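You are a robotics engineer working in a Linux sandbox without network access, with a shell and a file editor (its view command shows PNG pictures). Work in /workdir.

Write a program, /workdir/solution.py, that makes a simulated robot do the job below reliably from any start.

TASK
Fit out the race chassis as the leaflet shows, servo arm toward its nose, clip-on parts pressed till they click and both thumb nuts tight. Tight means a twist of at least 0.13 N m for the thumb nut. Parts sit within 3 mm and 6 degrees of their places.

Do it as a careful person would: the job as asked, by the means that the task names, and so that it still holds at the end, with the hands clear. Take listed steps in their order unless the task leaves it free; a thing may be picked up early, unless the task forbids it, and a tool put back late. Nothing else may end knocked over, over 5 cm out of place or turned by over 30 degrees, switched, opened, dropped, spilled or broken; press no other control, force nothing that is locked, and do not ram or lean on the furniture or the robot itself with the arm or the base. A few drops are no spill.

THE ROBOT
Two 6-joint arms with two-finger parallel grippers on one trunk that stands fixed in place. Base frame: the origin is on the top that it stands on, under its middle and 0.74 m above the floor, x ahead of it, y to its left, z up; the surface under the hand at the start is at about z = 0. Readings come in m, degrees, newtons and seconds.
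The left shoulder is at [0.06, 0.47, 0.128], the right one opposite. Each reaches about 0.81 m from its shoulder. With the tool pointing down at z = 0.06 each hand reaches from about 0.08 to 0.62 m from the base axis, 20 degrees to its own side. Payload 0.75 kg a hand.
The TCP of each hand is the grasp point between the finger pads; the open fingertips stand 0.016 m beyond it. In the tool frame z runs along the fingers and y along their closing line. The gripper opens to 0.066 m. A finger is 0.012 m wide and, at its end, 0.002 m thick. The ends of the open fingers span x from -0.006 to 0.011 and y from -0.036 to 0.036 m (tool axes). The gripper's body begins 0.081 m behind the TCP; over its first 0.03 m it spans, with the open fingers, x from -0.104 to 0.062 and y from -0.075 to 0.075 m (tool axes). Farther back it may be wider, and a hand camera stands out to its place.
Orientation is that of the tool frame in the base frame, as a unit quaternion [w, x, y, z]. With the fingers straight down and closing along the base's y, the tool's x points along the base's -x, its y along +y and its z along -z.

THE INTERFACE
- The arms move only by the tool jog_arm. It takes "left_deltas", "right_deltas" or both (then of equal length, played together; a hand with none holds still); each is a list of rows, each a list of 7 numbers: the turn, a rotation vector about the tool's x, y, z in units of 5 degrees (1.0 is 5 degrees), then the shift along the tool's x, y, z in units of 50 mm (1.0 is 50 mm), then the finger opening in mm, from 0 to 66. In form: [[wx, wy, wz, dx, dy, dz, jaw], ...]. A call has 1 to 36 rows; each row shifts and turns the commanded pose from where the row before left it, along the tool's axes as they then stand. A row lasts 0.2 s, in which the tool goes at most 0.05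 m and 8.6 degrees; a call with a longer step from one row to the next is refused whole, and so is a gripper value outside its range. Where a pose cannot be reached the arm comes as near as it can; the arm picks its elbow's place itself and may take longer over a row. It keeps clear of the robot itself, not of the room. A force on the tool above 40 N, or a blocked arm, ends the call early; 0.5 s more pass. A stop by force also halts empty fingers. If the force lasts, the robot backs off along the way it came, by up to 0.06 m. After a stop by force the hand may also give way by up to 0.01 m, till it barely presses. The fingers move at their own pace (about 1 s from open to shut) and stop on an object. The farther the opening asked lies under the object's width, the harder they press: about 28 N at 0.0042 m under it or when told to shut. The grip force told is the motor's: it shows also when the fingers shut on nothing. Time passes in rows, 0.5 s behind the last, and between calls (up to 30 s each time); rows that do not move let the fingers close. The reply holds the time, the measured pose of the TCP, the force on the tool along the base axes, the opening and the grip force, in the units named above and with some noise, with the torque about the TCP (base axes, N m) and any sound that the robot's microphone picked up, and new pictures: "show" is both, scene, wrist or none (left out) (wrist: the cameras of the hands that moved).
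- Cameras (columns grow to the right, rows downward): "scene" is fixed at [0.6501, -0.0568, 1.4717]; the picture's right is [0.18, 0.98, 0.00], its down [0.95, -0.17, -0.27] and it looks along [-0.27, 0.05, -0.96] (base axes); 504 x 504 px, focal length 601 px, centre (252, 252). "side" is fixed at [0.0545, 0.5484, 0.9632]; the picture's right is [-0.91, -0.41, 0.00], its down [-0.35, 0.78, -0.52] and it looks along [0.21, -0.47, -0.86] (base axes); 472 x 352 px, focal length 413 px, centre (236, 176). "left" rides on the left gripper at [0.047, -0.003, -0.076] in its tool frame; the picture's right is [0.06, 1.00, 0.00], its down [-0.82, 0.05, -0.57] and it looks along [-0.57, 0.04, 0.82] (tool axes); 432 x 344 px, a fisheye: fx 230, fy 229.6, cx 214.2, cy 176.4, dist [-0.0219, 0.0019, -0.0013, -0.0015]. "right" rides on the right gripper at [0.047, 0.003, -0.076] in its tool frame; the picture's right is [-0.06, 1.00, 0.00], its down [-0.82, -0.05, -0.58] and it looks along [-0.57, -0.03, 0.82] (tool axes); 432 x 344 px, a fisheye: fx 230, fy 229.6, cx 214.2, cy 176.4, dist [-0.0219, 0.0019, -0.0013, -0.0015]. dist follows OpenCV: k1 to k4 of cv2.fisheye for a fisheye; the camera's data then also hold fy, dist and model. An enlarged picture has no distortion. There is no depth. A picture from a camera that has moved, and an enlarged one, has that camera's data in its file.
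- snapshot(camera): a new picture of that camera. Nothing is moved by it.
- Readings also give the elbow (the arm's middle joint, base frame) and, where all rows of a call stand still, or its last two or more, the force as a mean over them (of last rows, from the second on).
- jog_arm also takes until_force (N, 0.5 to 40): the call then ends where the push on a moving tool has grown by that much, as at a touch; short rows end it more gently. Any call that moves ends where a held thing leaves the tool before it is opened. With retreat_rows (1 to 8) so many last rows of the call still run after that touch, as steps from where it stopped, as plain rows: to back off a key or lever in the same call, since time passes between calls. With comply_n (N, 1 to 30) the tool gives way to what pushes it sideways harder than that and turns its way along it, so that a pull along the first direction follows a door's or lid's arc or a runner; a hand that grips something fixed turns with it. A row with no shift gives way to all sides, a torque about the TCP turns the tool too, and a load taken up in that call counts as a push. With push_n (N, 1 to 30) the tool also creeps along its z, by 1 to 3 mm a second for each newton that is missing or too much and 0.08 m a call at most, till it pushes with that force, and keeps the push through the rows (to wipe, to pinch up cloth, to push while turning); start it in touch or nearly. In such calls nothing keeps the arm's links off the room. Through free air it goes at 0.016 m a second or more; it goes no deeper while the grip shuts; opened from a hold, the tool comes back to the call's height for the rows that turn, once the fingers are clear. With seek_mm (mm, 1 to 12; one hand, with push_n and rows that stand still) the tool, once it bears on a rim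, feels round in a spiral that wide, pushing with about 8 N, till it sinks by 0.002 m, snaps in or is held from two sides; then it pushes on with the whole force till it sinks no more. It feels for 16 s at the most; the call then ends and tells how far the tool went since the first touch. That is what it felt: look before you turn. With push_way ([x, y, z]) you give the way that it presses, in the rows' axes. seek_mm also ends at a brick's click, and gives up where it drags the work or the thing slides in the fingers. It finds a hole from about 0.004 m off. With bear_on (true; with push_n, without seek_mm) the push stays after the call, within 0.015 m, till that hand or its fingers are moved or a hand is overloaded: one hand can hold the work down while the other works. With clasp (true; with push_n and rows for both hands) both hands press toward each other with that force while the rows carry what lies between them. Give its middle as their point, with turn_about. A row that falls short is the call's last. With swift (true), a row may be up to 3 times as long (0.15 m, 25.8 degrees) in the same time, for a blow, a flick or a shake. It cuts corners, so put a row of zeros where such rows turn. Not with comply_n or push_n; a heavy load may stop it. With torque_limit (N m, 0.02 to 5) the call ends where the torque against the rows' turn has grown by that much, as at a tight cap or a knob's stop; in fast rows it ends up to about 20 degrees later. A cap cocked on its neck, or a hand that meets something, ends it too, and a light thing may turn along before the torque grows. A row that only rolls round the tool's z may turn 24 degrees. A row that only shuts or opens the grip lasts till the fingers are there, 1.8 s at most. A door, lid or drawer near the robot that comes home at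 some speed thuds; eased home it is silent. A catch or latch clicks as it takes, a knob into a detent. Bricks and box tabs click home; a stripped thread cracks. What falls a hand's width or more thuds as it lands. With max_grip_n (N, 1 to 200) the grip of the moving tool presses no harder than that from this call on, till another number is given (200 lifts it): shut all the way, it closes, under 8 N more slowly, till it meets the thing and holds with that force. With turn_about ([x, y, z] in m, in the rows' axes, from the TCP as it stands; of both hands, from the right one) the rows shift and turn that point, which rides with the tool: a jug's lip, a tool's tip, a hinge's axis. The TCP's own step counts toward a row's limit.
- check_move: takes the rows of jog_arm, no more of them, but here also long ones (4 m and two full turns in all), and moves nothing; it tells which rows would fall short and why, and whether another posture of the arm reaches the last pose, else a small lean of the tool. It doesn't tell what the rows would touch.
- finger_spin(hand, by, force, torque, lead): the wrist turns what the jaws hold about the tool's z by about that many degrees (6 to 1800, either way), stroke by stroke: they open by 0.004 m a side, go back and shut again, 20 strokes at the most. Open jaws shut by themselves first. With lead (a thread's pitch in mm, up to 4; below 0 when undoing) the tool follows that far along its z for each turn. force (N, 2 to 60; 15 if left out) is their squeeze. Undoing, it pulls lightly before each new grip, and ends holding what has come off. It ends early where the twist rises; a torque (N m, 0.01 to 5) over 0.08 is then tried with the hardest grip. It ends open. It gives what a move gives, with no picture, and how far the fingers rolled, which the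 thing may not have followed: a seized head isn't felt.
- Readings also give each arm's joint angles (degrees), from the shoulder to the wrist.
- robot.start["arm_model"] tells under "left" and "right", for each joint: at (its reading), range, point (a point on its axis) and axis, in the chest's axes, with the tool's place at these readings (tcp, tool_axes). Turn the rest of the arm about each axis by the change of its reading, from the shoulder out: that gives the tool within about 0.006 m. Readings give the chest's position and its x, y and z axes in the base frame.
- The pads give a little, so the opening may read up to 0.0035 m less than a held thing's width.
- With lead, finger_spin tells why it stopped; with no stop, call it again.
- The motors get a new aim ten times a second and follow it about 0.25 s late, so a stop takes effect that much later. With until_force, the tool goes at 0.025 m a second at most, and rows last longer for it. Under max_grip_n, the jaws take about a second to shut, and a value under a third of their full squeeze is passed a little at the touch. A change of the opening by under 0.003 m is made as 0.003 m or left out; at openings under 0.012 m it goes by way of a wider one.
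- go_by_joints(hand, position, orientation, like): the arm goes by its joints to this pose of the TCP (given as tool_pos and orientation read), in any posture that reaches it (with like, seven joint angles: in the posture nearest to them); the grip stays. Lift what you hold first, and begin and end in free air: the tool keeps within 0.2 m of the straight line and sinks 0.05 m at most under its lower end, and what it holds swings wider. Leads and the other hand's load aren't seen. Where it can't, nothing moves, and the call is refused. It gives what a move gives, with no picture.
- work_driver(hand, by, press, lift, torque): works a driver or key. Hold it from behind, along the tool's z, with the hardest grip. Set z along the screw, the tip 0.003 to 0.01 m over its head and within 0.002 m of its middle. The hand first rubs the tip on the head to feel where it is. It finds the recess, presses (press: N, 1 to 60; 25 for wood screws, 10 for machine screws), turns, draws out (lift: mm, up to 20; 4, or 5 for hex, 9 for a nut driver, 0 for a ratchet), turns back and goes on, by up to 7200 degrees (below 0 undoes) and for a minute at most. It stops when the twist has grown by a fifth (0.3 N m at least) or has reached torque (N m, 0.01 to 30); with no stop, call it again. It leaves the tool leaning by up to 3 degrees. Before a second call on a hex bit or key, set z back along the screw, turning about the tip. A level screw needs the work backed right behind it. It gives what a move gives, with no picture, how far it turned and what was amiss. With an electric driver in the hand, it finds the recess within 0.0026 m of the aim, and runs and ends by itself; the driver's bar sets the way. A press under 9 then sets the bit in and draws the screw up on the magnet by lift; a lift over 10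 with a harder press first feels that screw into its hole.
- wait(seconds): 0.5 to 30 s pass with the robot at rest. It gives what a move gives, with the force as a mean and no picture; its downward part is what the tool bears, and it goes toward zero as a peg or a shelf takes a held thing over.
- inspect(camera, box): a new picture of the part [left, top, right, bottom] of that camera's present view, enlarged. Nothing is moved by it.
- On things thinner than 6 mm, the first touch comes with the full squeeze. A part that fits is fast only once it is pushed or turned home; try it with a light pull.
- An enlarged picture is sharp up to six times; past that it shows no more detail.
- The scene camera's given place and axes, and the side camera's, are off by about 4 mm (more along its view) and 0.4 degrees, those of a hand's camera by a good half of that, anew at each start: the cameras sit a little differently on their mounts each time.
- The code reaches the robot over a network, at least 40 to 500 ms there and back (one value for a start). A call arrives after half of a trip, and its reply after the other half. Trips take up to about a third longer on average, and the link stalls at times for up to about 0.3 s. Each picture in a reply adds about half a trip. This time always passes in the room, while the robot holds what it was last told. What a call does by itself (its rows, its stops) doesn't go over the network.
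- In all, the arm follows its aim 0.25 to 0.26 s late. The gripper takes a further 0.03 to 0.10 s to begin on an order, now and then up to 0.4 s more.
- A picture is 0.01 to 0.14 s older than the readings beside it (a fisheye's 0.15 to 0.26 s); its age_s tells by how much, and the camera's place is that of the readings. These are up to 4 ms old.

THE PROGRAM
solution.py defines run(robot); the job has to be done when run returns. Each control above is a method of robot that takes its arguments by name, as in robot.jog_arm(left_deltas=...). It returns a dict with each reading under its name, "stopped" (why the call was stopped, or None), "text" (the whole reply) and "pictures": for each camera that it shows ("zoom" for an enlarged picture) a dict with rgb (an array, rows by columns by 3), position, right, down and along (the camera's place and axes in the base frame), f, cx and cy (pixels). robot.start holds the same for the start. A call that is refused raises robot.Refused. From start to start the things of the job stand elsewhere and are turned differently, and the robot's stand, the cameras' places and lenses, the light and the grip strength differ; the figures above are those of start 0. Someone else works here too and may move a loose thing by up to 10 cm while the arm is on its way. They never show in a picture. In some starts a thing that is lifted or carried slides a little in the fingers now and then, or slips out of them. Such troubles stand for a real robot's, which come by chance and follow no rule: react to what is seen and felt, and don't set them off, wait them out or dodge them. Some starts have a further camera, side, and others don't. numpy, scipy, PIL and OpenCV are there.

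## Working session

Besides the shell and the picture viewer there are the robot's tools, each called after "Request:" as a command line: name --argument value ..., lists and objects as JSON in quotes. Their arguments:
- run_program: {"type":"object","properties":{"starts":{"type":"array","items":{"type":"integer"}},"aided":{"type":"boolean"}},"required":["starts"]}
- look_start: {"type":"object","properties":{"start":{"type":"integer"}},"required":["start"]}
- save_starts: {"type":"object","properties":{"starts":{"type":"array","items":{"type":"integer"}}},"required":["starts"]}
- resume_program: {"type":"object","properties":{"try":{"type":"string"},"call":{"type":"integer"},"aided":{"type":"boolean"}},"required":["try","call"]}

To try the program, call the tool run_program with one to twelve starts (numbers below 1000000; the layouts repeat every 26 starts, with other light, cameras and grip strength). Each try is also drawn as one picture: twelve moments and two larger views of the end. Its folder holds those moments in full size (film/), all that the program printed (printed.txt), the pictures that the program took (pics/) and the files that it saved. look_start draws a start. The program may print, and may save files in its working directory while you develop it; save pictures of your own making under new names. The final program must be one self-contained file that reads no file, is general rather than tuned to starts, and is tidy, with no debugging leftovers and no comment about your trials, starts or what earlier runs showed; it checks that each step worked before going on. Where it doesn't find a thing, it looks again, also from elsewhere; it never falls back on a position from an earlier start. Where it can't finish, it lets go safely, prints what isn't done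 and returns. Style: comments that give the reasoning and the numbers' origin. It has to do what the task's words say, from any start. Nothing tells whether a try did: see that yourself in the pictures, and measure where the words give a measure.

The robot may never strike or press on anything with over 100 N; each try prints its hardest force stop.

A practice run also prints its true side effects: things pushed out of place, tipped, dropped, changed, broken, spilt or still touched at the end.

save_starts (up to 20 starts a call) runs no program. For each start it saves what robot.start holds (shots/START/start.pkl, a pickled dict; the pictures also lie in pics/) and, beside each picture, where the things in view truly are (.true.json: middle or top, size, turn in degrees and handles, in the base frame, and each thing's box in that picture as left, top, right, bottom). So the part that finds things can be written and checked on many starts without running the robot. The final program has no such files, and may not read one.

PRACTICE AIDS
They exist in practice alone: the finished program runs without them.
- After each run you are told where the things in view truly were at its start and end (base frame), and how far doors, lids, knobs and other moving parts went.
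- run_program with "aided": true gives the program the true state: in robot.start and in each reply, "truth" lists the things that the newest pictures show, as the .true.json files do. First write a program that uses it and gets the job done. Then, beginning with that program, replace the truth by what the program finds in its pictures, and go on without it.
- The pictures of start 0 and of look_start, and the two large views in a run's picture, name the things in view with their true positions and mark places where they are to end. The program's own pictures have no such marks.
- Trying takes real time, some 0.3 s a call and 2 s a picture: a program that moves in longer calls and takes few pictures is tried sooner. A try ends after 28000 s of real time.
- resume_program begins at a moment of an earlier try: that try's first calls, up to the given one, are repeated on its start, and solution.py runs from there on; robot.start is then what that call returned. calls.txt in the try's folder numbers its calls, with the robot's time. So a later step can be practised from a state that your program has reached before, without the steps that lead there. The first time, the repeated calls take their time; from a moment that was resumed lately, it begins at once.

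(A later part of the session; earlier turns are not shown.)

Request:
run_program --starts '[142,143,144,145,146,147,148,149,150,151,152,153]'

```text
start 142: the program ran to its end; ended at 2280 s after 985 calls; force stops 0; side effects: none; picture: runs/056_start142/film.png
truly, at the start (base frame, m): steering servo middle [0.289, 0.275, 0.028], turned 113.0 degrees; radio receiver middle [0.298, 0.225, 0.014], turned -89.0 degrees; speed controller middle [0.458, 0.139, 0.017], turned -15.0 degrees; brushless motor middle [0.248, -0.633, 0.018], turned -83.0 degrees; race battery middle [0.35, -0.506, 0.019], turned -58.0 degrees; battery brace middle [0.573, -0.52, 0.01], turned -26.0 degrees; buggy wing middle [0.352, -0.395, 0.02], turned -72.0 degrees; servo arm middle [0.378, 0.158, 0.013], turned -89.0 degrees; receiver cover middle [0.296, 0.127, 0.017], turned 84.0 degrees; cooling fan middle [0.369, 0.234, 0.012], turned 55.0 degrees; heat sink middle [0.482, -0.455, 0.022], turned 177.0 degrees; thumb nut middle [0.525, 0.175, 0.013], turned -137.0 degrees; thumb nut middle [0.367, 0.109, 0.008], turned 93.0 degrees; wing clamp middle [0.45, 0.241, 0.013], turned -134.0 degrees; race chassis middle [0.375, -0.115, 0.052], turned -90.0 degrees; set-up jig middle [0.375, -0.104, 0.007], turned -90.0 degrees
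truly, at the end (base frame, m): steering servo middle [0.373, -0.004, 0.05], turned -90.0 degrees; radio receiver middle [0.344, -0.048, 0.036], turned -90.0 degrees; speed controller middle [0.402, -0.048, 0.039], turned -90.0 degrees; brushless motor middle [0.367, -0.178, 0.046], turned -90.0 degrees; race battery middle [0.373, -0.117, 0.041], turned -90.0 degrees; battery brace middle [0.373, -0.117, 0.06], turned 90.0 degrees; buggy wing middle [0.373, -0.305, 0.101], turned -90.0 degrees; servo arm middle [0.383, 0.004, 0.074], turned -90.0 degrees; receiver cover middle [0.344, -0.048, 0.039], turned 89.0 degrees; cooling fan middle [0.402, -0.048, 0.053], turned 180.0 degrees; heat sink middle [0.373, -0.178, 0.055], turned 90.0 degrees; thumb nut middle [0.433, -0.116, 0.063], turned 64.0 degrees; thumb nut middle [0.313, -0.116, 0.063], turned 53.0 degrees; wing clamp middle [0.373, -0.292, 0.097], turned -90.0 degrees; blue phase plug middle [0.282, 0.471, 0.006], turned 90.0 degrees; sensor plug middle [0.285, 0.427, 0.006], turned 90.0 degrees
heat sink: it isn't where it was; trying again
brace: it isn't where it was; trying again
The chassis is fitted out.

start 143: the program ran to its end; ended at 2204 s after 948 calls; force stops 0; side effects: none; picture: runs/056_start143/film.png
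truly, at the start (base frame, m): steering servo middle [0.21, 0.361, 0.028], turned -94.0 degrees; radio receiver middle [0.44, 0.469, 0.014], turned -84.0 degrees; speed controller middle [0.417, 0.372, 0.017], turned -63.0 degrees; brushless motor middle [0.235, -0.271, 0.024], turned -90.0 degrees; race battery middle [0.196, -0.19, 0.018], turned -75.0 degrees; battery brace middle [0.43, -0.304, 0.014], turned 35.0 degrees; buggy wing middle [0.411, -0.188, 0.02], turned -90.0 degrees; servo arm middle [0.251, 0.407, 0.013], turned -6.0 degrees; receiver cover middle [0.269, 0.457, 0.017], turned 24.0 degrees; cooling fan middle [0.481, 0.315, 0.006], turned 53.0 degrees; heat sink middle [0.312, -0.317, 0.019], turned 152.0 degrees; thumb nut middle [0.204, 0.481, 0.013], turned 102.0 degrees; thumb nut middle [0.253, 0.316, 0.009], turned -132.0 degrees; wing clamp middle [0.378, 0.453, 0.013], turned 88.0 degrees; race chassis middle [0.325, 0.085, 0.052], turned -90.0 degrees; radio parts board middle [0.317, 0.398, 0.003], turned -94.0 degrees
truly, at the end (base frame, m): steering servo middle [0.324, 0.199, 0.05], turned -90.0 degrees; radio receiver middle [0.295, 0.155, 0.036], turned -90.0 degrees; speed controller middle [0.353, 0.154, 0.039], turned 90.0 degrees; brushless motor middle [0.318, 0.025, 0.046], turned -90.0 degrees; race battery middle [0.324, 0.087, 0.041], turned -90.0 degrees; battery brace middle [0.323, 0.087, 0.06], turned -90.0 degrees; buggy wing middle [0.323, -0.101, 0.101], turned -90.0 degrees; servo arm middle [0.334, 0.207, 0.074], turned -91.0 degrees; receiver cover middle [0.295, 0.155, 0.039], turned -90.0 degrees; cooling fan middle [0.353, 0.154, 0.053], turned 90.0 degrees; heat sink middle [0.324, 0.025, 0.055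], turned 90.0 degrees; thumb nut middle [0.384, 0.087, 0.063], turned -45.0 degrees; thumb nut middle [0.264, 0.087, 0.063], turned -38.0 degrees; wing clamp middle [0.324, -0.089, 0.097], turned -90.0 degrees; radio parts board middle [0.317, 0.398, 0.003], turned -94.0 degrees; sensor plug middle [0.234, 0.585, 0.006], turned 90.0 degrees
wing: it isn't where it was; trying again
The chassis is fitted out.

start 144: the program ran to its end; ended at 1929 s after 975 calls; force stops 0; side effects: none; picture: runs/056_start144/film.png
truly, at the start (base frame, m): steering servo middle [0.44, 0.367, 0.028], turned 141.0 degrees; radio receiver middle [0.217, 0.364, 0.014], turned -87.0 degrees; speed controller middle [0.464, 0.274, 0.017], turned -49.0 degrees; brushless motor middle [0.264, -0.342, 0.024], turned -93.0 degrees; race battery middle [0.235, -0.249, 0.019], turned 36.0 degrees; battery brace middle [0.495, -0.372, 0.014], turned 174.0 degrees; buggy wing middle [0.45, -0.257, 0.02], turned 87.0 degrees; servo arm middle [0.269, 0.263, 0.013], turned -56.0 degrees; receiver cover middle [0.283, 0.37, 0.017], turned -87.0 degrees; cooling fan middle [0.368, 0.432, 0.01], turned -159.0 degrees; heat sink middle [0.355, -0.318, 0.022], turned 163.0 degrees; thumb nut middle [0.219, 0.424, 0.008], turned 52.0 degrees; thumb nut middle [0.318, 0.279, 0.013], turned 18.0 degrees; wing clamp middle [0.437, 0.448, 0.008], turned 84.0 degrees; race chassis middle [0.325, 0.035, 0.052], turned -90.0 degrees; set-up jig middle [0.325, 0.046, 0.007], turned -90.0 degrees
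truly, at the end (base frame, m): steering servo middle [0.325, 0.149, 0.05], turned -90.0 degrees; radio receiver middle [0.296, 0.105, 0.036], turned -91.0 degrees; speed controller middle [0.354, 0.105, 0.039], turned 90.0 degrees; brushless motor middle [0.318, -0.025, 0.046], turned -90.0 degrees; race battery middle [0.324, 0.037, 0.041], turned -90.0 degrees; battery brace middle [0.324, 0.037, 0.06], turned 90.0 degrees; buggy wing middle [0.324, -0.152, 0.101], turned -90.0 degrees; servo arm middle [0.335, 0.157, 0.074], turned -90.0 degrees; receiver cover middle [0.296, 0.105, 0.039], turned -90.0 degrees; cooling fan middle [0.354, 0.105, 0.053], turned 90.0 degrees; heat sink middle [0.324, -0.025, 0.055], turned 90.0 degrees; thumb nut middle [0.265, 0.037, 0.063], turned -133.0 degrees; thumb nut middle [0.385, 0.037, 0.063], turned -77.0 degrees; wing clamp middle [0.324, -0.139, 0.097], turned -90.0 degrees; sensor plug middle [0.235, 0.535, 0.006], turned 90.0 degrees; sensor plug middle [0.235, 0.577, 0.006], turned 90.0 degrees
nut: out of reach; trying again
nut: out of reach; trying again
nut: out of reach; trying again
nut: out of reach; trying again
nut: out of reach; trying again
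The chassis is fitted out.

start 145: the program ran to its end; ended at 2123 s after 1062 calls; force stops 0; side effects: none; picture: runs/056_start145/film.png
truly, at the start (base frame, m): steering servo middle [0.233, 0.32, 0.028], turned -82.0 degrees; radio receiver middle [0.324, 0.429, 0.012], turned -159.0 degrees; speed controller middle [0.383, 0.317, 0.017], turned -13.0 degrees; brushless motor middle [0.234, -0.321, 0.024], turned -90.0 degrees; race battery middle [0.207, -0.222, 0.019], turned -106.0 degrees; battery brace middle [0.301, -0.307, 0.014], turned -177.0 degrees; buggy wing middle [0.411, -0.238, 0.02], turned -90.0 degrees; servo arm middle [0.403, 0.38, 0.013], turned 161.0 degrees; receiver cover middle [0.3, 0.371, 0.017], turned -88.0 degrees; cooling fan middle [0.463, 0.308, 0.012], turned 13.0 degrees; heat sink middle [0.429, -0.373, 0.019], turned -61.0 degrees; thumb nut middle [0.231, 0.383, 0.013], turned -10.0 degrees; thumb nut middle [0.435, 0.257, 0.009], turned -179.0 degrees; wing clamp middle [0.461, 0.387, 0.013], turned -60.0 degrees; race chassis middle [0.325, 0.035, 0.052], turned -90.0 degrees; set-up jig middle [0.325, 0.046, 0.007], turned -90.0 degrees
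truly, at the end (base frame, m): steering servo middle [0.325, 0.149, 0.05], turned -91.0 degrees; radio receiver middle [0.296, 0.105, 0.036], turned -90.0 degrees; speed controller middle [0.354, 0.104, 0.039], turned -90.0 degrees; brushless motor middle [0.318, -0.025, 0.046], turned -90.0 degrees; race battery middle [0.324, 0.037, 0.041], turned -90.0 degrees; battery brace middle [0.325, 0.037, 0.06], turned 90.0 degrees; buggy wing middle [0.323, -0.152, 0.101], turned -90.0 degrees; servo arm middle [0.332, 0.156, 0.074], turned -69.0 degrees; receiver cover middle [0.296, 0.105, 0.039], turned 90.0 degrees; cooling fan middle [0.354, 0.104, 0.053], turned 180.0 degrees; heat sink middle [0.324, -0.025, 0.055], turned 90.0 degrees; thumb nut middle [0.385, 0.037, 0.063], turned -121.0 degrees; thumb nut middle [0.265, 0.037, 0.063], turned -130.0 degrees; wing clamp middle [0.324, -0.139, 0.097], turned 90.0 degrees; sensor plug middle [0.235, 0.535, 0.006], turned 90.0 degrees; sensor plug middle [0.235, 0.577, 0.006], turned 90.0 degrees
motor: stopped in row 4 (right hand): the held thing left the tool; the commanded pose is now the measured one; trying again
heat sink: it isn't where it was; trying again
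brace: stopped in row 5 (right hand): the held thing left the tool; the commanded pose is now the measured one; trying again
Not done: the servo arm clicked, but looks askew

start 146: the program ran to its end; ended at 1856 s after 994 calls; force stops 0; side effects: none; picture: runs/056_start146/film.png
truly, at the start (base frame, m): steering servo middle [0.216, 0.231, 0.028], turned 61.0 degrees; radio receiver middle [0.219, 0.31, 0.014], turned 61.0 degrees; speed controller middle [0.359, 0.225, 0.017], turned 92.0 degrees; brushless motor middle [0.284, -0.404, 0.024], turned -42.0 degrees; race battery middle [0.241, -0.284, 0.019], turned -92.0 degrees; battery brace middle [0.429, -0.364, 0.014], turned -92.0 degrees; buggy wing middle [0.396, -0.271, 0.02], turned -89.0 degrees; servo arm middle [0.421, 0.229, 0.013], turned 37.0 degrees; receiver cover middle [0.272, 0.336, 0.017], turned -87.0 degrees; cooling fan middle [0.215, 0.36, 0.012], turned -83.0 degrees; heat sink middle [0.392, -0.421, 0.019], turned -146.0 degrees; thumb nut middle [0.33, 0.375, 0.013], turned -36.0 degrees; thumb nut middle [0.477, 0.212, 0.009], turned -178.0 degrees; wing clamp middle [0.445, 0.296, 0.013], turned 67.0 degrees; race chassis middle [0.325, -0.015, 0.052], turned -90.0 degrees; radio parts board middle [0.337, 0.296, 0.003], turned -90.0 degrees
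truly, at the end (base frame, m): steering servo middle [0.325, 0.098, 0.05], turned -90.0 degrees; radio receiver middle [0.296, 0.055, 0.036], turned -91.0 degrees; speed controller middle [0.354, 0.054, 0.039], turned 90.0 degrees; brushless motor middle [0.317, -0.076, 0.046], turned -90.0 degrees; race battery middle [0.324, -0.014, 0.041], turned -90.0 degrees; battery brace middle [0.325, -0.014, 0.06], turned 90.0 degrees; buggy wing middle [0.324, -0.202, 0.101], turned -90.0 degrees; servo arm middle [0.335, 0.106, 0.074], turned -90.0 degrees; receiver cover middle [0.296, 0.054, 0.039], turned -91.0 degrees; cooling fan middle [0.354, 0.054, 0.053], turned 180.0 degrees; heat sink middle [0.324, -0.076, 0.055], turned 90.0 degrees; thumb nut middle [0.385, -0.014, 0.063], turned -62.0 degrees; thumb nut middle [0.265, -0.014, 0.063], turned -136.0 degrees; wing clamp middle [0.324, -0.19, 0.097], turned -90.0 degrees; sensor plug middle [0.235, 0.485, 0.006], turned 90.0 degrees; sensor plug middle [0.235, 0.527, 0.006], turned 90.0 degrees
The chassis is fitted out.

start 147: the program ran to its end; ended at 2792 s after 1128 calls; force stops 0; side effects: none; picture: runs/056_start147/film.png
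truly, at the start (base frame, m): steering servo middle [0.223, 0.3, 0.028], turned -89.0 degrees; radio receiver middle [0.21, 0.345, 0.014], turned -86.0 degrees; speed controller middle [0.364, 0.321, 0.017], turned -46.0 degrees; brushless motor middle [0.299, -0.34, 0.024], turned -8.0 degrees; race battery middle [0.196, -0.256, 0.019], turned -79.0 degrees; battery brace middle [0.515, -0.359, 0.008], turned 151.0 degrees; buggy wing middle [0.381, -0.262, 0.02], turned -91.0 degrees; servo arm middle [0.446, 0.265, 0.007], turned -92.0 degrees; receiver cover middle [0.267, 0.428, 0.016], turned 1.0 degrees; cooling fan middle [0.304, 0.33, 0.012], turned -124.0 degrees; heat sink middle [0.365, -0.35, 0.022], turned -83.0 degrees; thumb nut middle [0.332, 0.432, 0.01], turned -90.0 degrees; thumb nut middle [0.48, 0.328, 0.007], turned 6.0 degrees; wing clamp middle [0.455, 0.378, 0.013], turned -123.0 degrees; race chassis middle [0.325, 0.035, 0.052], turned -90.0 degrees; set-up jig middle [0.325, 0.046, 0.007], turned -90.0 degrees
truly, at the end (base frame, m): steering servo middle [0.324, 0.151, 0.05], turned -90.0 degrees; radio receiver middle [0.295, 0.107, 0.036], turned -90.0 degrees; speed controller middle [0.353, 0.107, 0.039], turned -90.0 degrees; brushless motor middle [0.318, -0.023, 0.046], turned -90.0 degrees; race battery middle [0.324, 0.039, 0.041], turned -91.0 degrees; battery brace middle [0.324, 0.039, 0.06], turned 90.0 degrees; buggy wing middle [0.323, -0.15, 0.101], turned -90.0 degrees; servo arm middle [0.334, 0.159, 0.074], turned -91.0 degrees; receiver cover middle [0.295, 0.107, 0.039], turned -90.0 degrees; cooling fan middle [0.353, 0.107, 0.053], turned 90.0 degrees; heat sink middle [0.324, -0.023, 0.055], turned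 -90.0 degrees; thumb nut middle [0.264, 0.039, 0.063], turned 150.0 degrees; thumb nut middle [0.384, 0.039, 0.063], turned -46.0 degrees; wing clamp middle [0.324, -0.137, 0.097], turned -90.0 degrees; sensor plug middle [0.234, 0.535, 0.006], turned 90.0 degrees; sensor plug middle [0.234, 0.577, 0.006], turned 90.0 degrees
The chassis is fitted out.

start 148: the program ran to its end; ended at 1755 s after 934 calls; force stops 0; side effects: none; picture: runs/056_start148/film.png
truly, at the start (base frame, m): steering servo middle [0.209, 0.362, 0.028], turned 81.0 degrees; radio receiver middle [0.209, 0.317, 0.014], turned -86.0 degrees; speed controller middle [0.336, 0.262, 0.017], turned -178.0 degrees; brushless motor middle [0.188, -0.375, 0.024], turned -90.0 degrees; race battery middle [0.202, -0.31, 0.019], turned -101.0 degrees; battery brace middle [0.449, -0.36, 0.014], turned 83.0 degrees; buggy wing middle [0.365, -0.292, 0.02], turned -90.0 degrees; servo arm middle [0.285, 0.266, 0.013], turned -151.0 degrees; receiver cover middle [0.288, 0.378, 0.016], turned 101.0 degrees; cooling fan middle [0.359, 0.371, 0.012], turned -161.0 degrees; heat sink middle [0.261, -0.422, 0.019], turned -123.0 degrees; thumb nut middle [0.461, 0.235, 0.013], turned 97.0 degrees; thumb nut middle [0.436, 0.32, 0.013], turned -119.0 degrees; wing clamp middle [0.22, 0.265, 0.013], turned 52.0 degrees; race chassis middle [0.325, -0.015, 0.052], turned -90.0 degrees; set-up jig middle [0.325, -0.004, 0.007], turned -90.0 degrees
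truly, at the end (base frame, m): steering servo middle [0.325, 0.098, 0.05], turned -90.0 degrees; radio receiver middle [0.295, 0.055, 0.036], turned -90.0 degrees; speed controller middle [0.354, 0.054, 0.039], turned 90.0 degrees; brushless motor middle [0.317, -0.076, 0.046], turned -90.0 degrees; race battery middle [0.324, -0.014, 0.041], turned -90.0 degrees; battery brace middle [0.325, -0.013, 0.06], turned 90.0 degrees; buggy wing middle [0.324, -0.202, 0.101], turned -90.0 degrees; servo arm middle [0.335, 0.106, 0.074], turned -90.0 degrees; receiver cover middle [0.295, 0.054, 0.039], turned 90.0 degrees; cooling fan middle [0.354, 0.054, 0.053], turned 90.0 degrees; heat sink middle [0.324, -0.076, 0.055], turned 90.0 degrees; thumb nut middle [0.264, -0.014, 0.063], turned -66.0 degrees; wing clamp middle [0.324, -0.19, 0.097], turned -90.0 degrees; sensor plug middle [0.234, 0.485, 0.006], turned 90.0 degrees; sensor plug middle [0.234, 0.527, 0.006], turned 90.0 degrees; blue phase plug middle [0.232, 0.571, 0.006], turned 90.0 degrees
The chassis is fitted out.

start 149: the program ran to its end; ended at 1914 s after 965 calls; force stops 0; side effects: none; picture: runs/056_start149/film.png
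truly, at the start (base frame, m): steering servo middle [0.423, 0.245, 0.028], turned 163.0 degrees; radio receiver middle [0.299, 0.212, 0.013], turned -49.0 degrees; speed controller middle [0.21, 0.388, 0.015], turned -165.0 degrees; brushless motor middle [0.217, -0.365, 0.024], turned -90.0 degrees; race battery middle [0.236, -0.282, 0.019], turned -90.0 degrees; battery brace middle [0.509, -0.391, 0.013], turned 51.0 degrees; buggy wing middle [0.394, -0.281, 0.02], turned -90.0 degrees; servo arm middle [0.294, 0.28, 0.013], turned -136.0 degrees; receiver cover middle [0.298, 0.367, 0.017], turned -62.0 degrees; cooling fan middle [0.361, 0.33, 0.012], turned -90.0 degrees; heat sink middle [0.323, -0.404, 0.019], turned 68.0 degrees; thumb nut middle [0.469, 0.3, 0.013], turned 39.0 degrees; thumb nut middle [0.364, 0.384, 0.008], turned 74.0 degrees; wing clamp middle [0.476, 0.359, 0.012], turned -118.0 degrees; race chassis middle [0.325, -0.015, 0.052], turned -90.0 degrees; set-up jig middle [0.325, -0.004, 0.007], turned -90.0 degrees
truly, at the end (base frame, m): steering servo middle [0.325, 0.099, 0.05], turned -90.0 degrees; radio receiver middle [0.296, 0.055, 0.036], turned -90.0 degrees; speed controller middle [0.354, 0.055, 0.039], turned 90.0 degrees; brushless motor middle [0.318, -0.076, 0.046], turned -90.0 degrees; race battery middle [0.324, -0.014, 0.041], turned -90.0 degrees; battery brace middle [0.325, -0.014, 0.06], turned 90.0 degrees; buggy wing middle [0.325, -0.202, 0.101], turned -90.0 degrees; servo arm middle [0.335, 0.107, 0.074], turned -90.0 degrees; receiver cover middle [0.296, 0.054, 0.039], turned -90.0 degrees; cooling fan middle [0.354, 0.055, 0.053], turned 180.0 degrees; heat sink middle [0.325, -0.076, 0.055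], turned -90.0 degrees; thumb nut middle [0.385, -0.014, 0.063], turned 61.0 degrees; thumb nut middle [0.265, -0.014, 0.063], turned -103.0 degrees; wing clamp middle [0.325, -0.19, 0.097], turned 90.0 degrees; sensor plug middle [0.235, 0.485, 0.006], turned 90.0 degrees; sensor plug middle [0.235, 0.527, 0.006], turned 90.0 degrees
The chassis is fitted out.

start 150: the program ran to its end; ended at 2088 s after 978 calls; force stops 0; side effects: none; picture: runs/056_start150/film.png
truly, at the start (base frame, m): steering servo middle [0.27, 0.365, 0.028], turned -79.0 degrees; radio receiver middle [0.266, 0.43, 0.014], turned -11.0 degrees; speed controller middle [0.353, 0.378, 0.017], turned -55.0 degrees; brushless motor middle [0.276, -0.303, 0.024], turned -84.0 degrees; race battery middle [0.278, -0.218, 0.019], turned -144.0 degrees; battery brace middle [0.466, -0.314, 0.014], turned 113.0 degrees; buggy wing middle [0.477, -0.223, 0.02], turned 106.0 degrees; servo arm middle [0.49, 0.487, 0.013], turned -9.0 degrees; receiver cover middle [0.351, 0.455, 0.017], turned 63.0 degrees; cooling fan middle [0.451, 0.381, 0.012], turned -107.0 degrees; heat sink middle [0.35, -0.319, 0.022], turned -35.0 degrees; thumb nut middle [0.53, 0.335, 0.007], turned 157.0 degrees; thumb nut middle [0.399, 0.483, 0.013], turned -62.0 degrees; wing clamp middle [0.436, 0.424, 0.013], turned -84.0 degrees; race chassis middle [0.375, 0.085, 0.052], turned -90.0 degrees; radio parts board middle [0.363, 0.428, 0.003], turned -79.0 degrees
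truly, at the end (base frame, m): steering servo middle [0.374, 0.199, 0.05], turned -90.0 degrees; radio receiver middle [0.345, 0.155, 0.036], turned -90.0 degrees; speed controller middle [0.403, 0.155, 0.039], turned 90.0 degrees; brushless motor middle [0.367, 0.025, 0.046], turned -90.0 degrees; race battery middle [0.374, 0.087, 0.041], turned -90.0 degrees; battery brace middle [0.375, 0.086, 0.06], turned 90.0 degrees; buggy wing middle [0.374, -0.102, 0.101], turned -90.0 degrees; servo arm middle [0.384, 0.207, 0.074], turned -91.0 degrees; receiver cover middle [0.345, 0.155, 0.039], turned 90.0 degrees; cooling fan middle [0.403, 0.155, 0.053], turned 90.0 degrees; heat sink middle [0.374, 0.025, 0.055], turned -91.0 degrees; thumb nut middle [0.434, 0.087, 0.063], turned -178.0 degrees; thumb nut middle [0.314, 0.087, 0.063], turned -162.0 degrees; wing clamp middle [0.374, -0.089, 0.097], turned 90.0 degrees; sensor plug middle [0.284, 0.585, 0.006], turned 90.0 degrees; radio parts board middle [0.363, 0.428, 0.003], turned -79.0 degrees
The chassis is fitted out.

start 151: the program ran to its end; ended at 1861 s after 987 calls; force stops 0; side effects: none; picture: runs/056_start151/film.png
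truly, at the start (base frame, m): steering servo middle [0.282, 0.301, 0.028], turned -90.0 degrees; radio receiver middle [0.274, 0.373, 0.014], turned -90.0 degrees; speed controller middle [0.462, 0.289, 0.017], turned 91.0 degrees; brushless motor middle [0.36, -0.396, 0.021], turned -57.0 degrees; race battery middle [0.261, -0.248, 0.019], turned -92.0 degrees; battery brace middle [0.526, -0.371, 0.013], turned -95.0 degrees; buggy wing middle [0.419, -0.254, 0.02], turned -92.0 degrees; servo arm middle [0.48, 0.391, 0.013], turned 32.0 degrees; receiver cover middle [0.34, 0.377, 0.017], turned -90.0 degrees; cooling fan middle [0.426, 0.347, 0.012], turned 179.0 degrees; heat sink middle [0.393, -0.354, 0.022], turned 113.0 degrees; thumb nut middle [0.334, 0.433, 0.009], turned -15.0 degrees; thumb nut middle [0.277, 0.432, 0.009], turned 56.0 degrees; wing clamp middle [0.422, 0.435, 0.01], turned -93.0 degrees; race chassis middle [0.375, 0.035, 0.052], turned -90.0 degrees; set-up jig middle [0.375, 0.046, 0.007], turned -90.0 degrees
truly, at the end (base frame, m): steering servo middle [0.374, 0.149, 0.05], turned -90.0 degrees; radio receiver middle [0.345, 0.105, 0.036], turned -90.0 degrees; speed controller middle [0.403, 0.105, 0.039], turned -90.0 degrees; brushless motor middle [0.381, -0.025, 0.046], turned 90.0 degrees; race battery middle [0.375, 0.037, 0.041], turned -90.0 degrees; battery brace middle [0.374, 0.036, 0.06], turned -91.0 degrees; buggy wing middle [0.374, -0.152, 0.101], turned -89.0 degrees; servo arm middle [0.384, 0.157, 0.074], turned -90.0 degrees; receiver cover middle [0.345, 0.105, 0.039], turned 90.0 degrees; cooling fan middle [0.403, 0.105, 0.053], turned -90.0 degrees; heat sink middle [0.375, -0.025, 0.055], turned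 90.0 degrees; thumb nut middle [0.435, 0.037, 0.063], turned -168.0 degrees; thumb nut middle [0.315, 0.037, 0.063], turned 173.0 degrees; wing clamp middle [0.375, -0.139, 0.097], turned -90.0 degrees; sensor plug middle [0.285, 0.535, 0.006], turned 90.0 degrees; sensor plug middle [0.285, 0.577, 0.006], turned 90.0 degrees
fan: it isn't where it was; trying again
The chassis is fitted out.

start 152: the program ran to its end; ended at 2081 s after 1030 calls; force stops 0; side effects: none; picture: runs/056_start152/film.png
truly, at the start (base frame, m): steering servo middle [0.265, 0.178, 0.028], turned -14.0 degrees; radio receiver middle [0.261, 0.279, 0.014], turned 104.0 degrees; speed controller middle [0.445, 0.157, 0.017], turned -180.0 degrees; brushless motor middle [0.24, -0.493, 0.024], turned -87.0 degrees; race battery middle [0.405, -0.505, 0.019], turned -3.0 degrees; battery brace middle [0.528, -0.503, 0.013], turned 75.0 degrees; buggy wing middle [0.412, -0.402, 0.02], turned -87.0 degrees; servo arm middle [0.338, 0.128, 0.013], turned 106.0 degrees; receiver cover middle [0.345, 0.217, 0.017], turned 54.0 degrees; cooling fan middle [0.463, 0.275, 0.01], turned -36.0 degrees; heat sink middle [0.332, -0.49, 0.022], turned -87.0 degrees; thumb nut middle [0.52, 0.115, 0.009], turned 148.0 degrees; thumb nut middle [0.501, 0.192, 0.013], turned -165.0 degrees; wing clamp middle [0.528, 0.25, 0.012], turned -133.0 degrees; race chassis middle [0.375, -0.115, 0.052], turned -90.0 degrees; radio parts board middle [0.382, 0.193, 0.003], turned -92.0 degrees
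truly, at the end (base frame, m): steering servo middle [0.374, -0.002, 0.05], turned -90.0 degrees; radio receiver middle [0.346, -0.047, 0.036], turned -90.0 degrees; speed controller middle [0.403, -0.046, 0.039], turned 90.0 degrees; brushless motor middle [0.367, -0.177, 0.046], turned -90.0 degrees; race battery middle [0.374, -0.115, 0.041], turned -90.0 degrees; battery brace middle [0.374, -0.115, 0.06], turned 90.0 degrees; buggy wing middle [0.374, -0.303, 0.101], turned -90.0 degrees; servo arm middle [0.384, 0.006, 0.074], turned -91.0 degrees; receiver cover middle [0.345, -0.047, 0.039], turned 90.0 degrees; cooling fan middle [0.403, -0.046, 0.053], turned 180.0 degrees; heat sink middle [0.374, -0.177, 0.055], turned 90.0 degrees; thumb nut middle [0.434, -0.115, 0.063], turned 152.0 degrees; thumb nut middle [0.314, -0.115, 0.063], turned -124.0 degrees; wing clamp middle [0.375, -0.291, 0.097], turned 90.0 degrees; blue phase plug middle [0.282, 0.471, 0.006], turned 90.0 degrees; sensor plug middle [0.285, 0.427, 0.006], turned 90.0 degrees
motor: stopped in row 6 (right hand): the held thing left the tool; the commanded pose is now the measured one; trying again
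The chassis is fitted out.

start 153: the program ran to its end; ended at 1840 s after 935 calls; force stops 0; side effects: none; picture: runs/056_start153/film.png
truly, at the start (base frame, m): steering servo middle [0.274, 0.242, 0.028], turned 30.0 degrees; radio receiver middle [0.302, 0.331, 0.014], turned -106.0 degrees; speed controller middle [0.431, 0.209, 0.017], turned -117.0 degrees; brushless motor middle [0.271, -0.435, 0.024], turned -86.0 degrees; race battery middle [0.284, -0.351, 0.019], turned -86.0 degrees; battery brace middle [0.506, -0.455, 0.014], turned -29.0 degrees; buggy wing middle [0.442, -0.34, 0.02], turned -86.0 degrees; servo arm middle [0.336, 0.234, 0.013], turned -94.0 degrees; receiver cover middle [0.366, 0.315, 0.017], turned -106.0 degrees; cooling fan middle [0.473, 0.258, 0.012], turned -19.0 degrees; heat sink middle [0.417, -0.426, 0.022], turned 96.0 degrees; thumb nut middle [0.524, 0.178, 0.008], turned 88.0 degrees; thumb nut middle [0.408, 0.332, 0.013], turned 99.0 degrees; wing clamp middle [0.527, 0.255, 0.013], turned 176.0 degrees; race chassis middle [0.375, -0.065, 0.052], turned -90.0 degrees; set-up jig middle [0.375, -0.054, 0.007], turned -90.0 degrees
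truly, at the end (base frame, m): steering servo middle [0.375, 0.047, 0.05], turned -90.0 degrees; radio receiver middle [0.346, 0.003, 0.036], turned -90.0 degrees; speed controller middle [0.403, 0.004, 0.039], turned 90.0 degrees; brushless motor middle [0.368, -0.127, 0.046], turned -90.0 degrees; race battery middle [0.374, -0.065, 0.041], turned -90.0 degrees; battery brace middle [0.375, -0.065, 0.06], turned 90.0 degrees; buggy wing middle [0.375, -0.253, 0.101], turned -90.0 degrees; servo arm middle [0.384, 0.055, 0.074], turned -87.0 degrees; receiver cover middle [0.345, 0.003, 0.039], turned -90.0 degrees; cooling fan middle [0.403, 0.004, 0.053], turned 180.0 degrees; heat sink middle [0.375, -0.127, 0.055], turned 90.0 degrees; thumb nut middle [0.315, -0.065, 0.063], turned 68.0 degrees; thumb nut middle [0.435, -0.065, 0.063], turned -49.0 degrees; wing clamp middle [0.375, -0.241, 0.097], turned -90.0 degrees; sensor plug middle [0.284, 0.435, 0.006], turned 90.0 degrees; sensor plug middle [0.284, 0.477, 0.006], turned 90.0 degrees
The chassis is fitted out.
```

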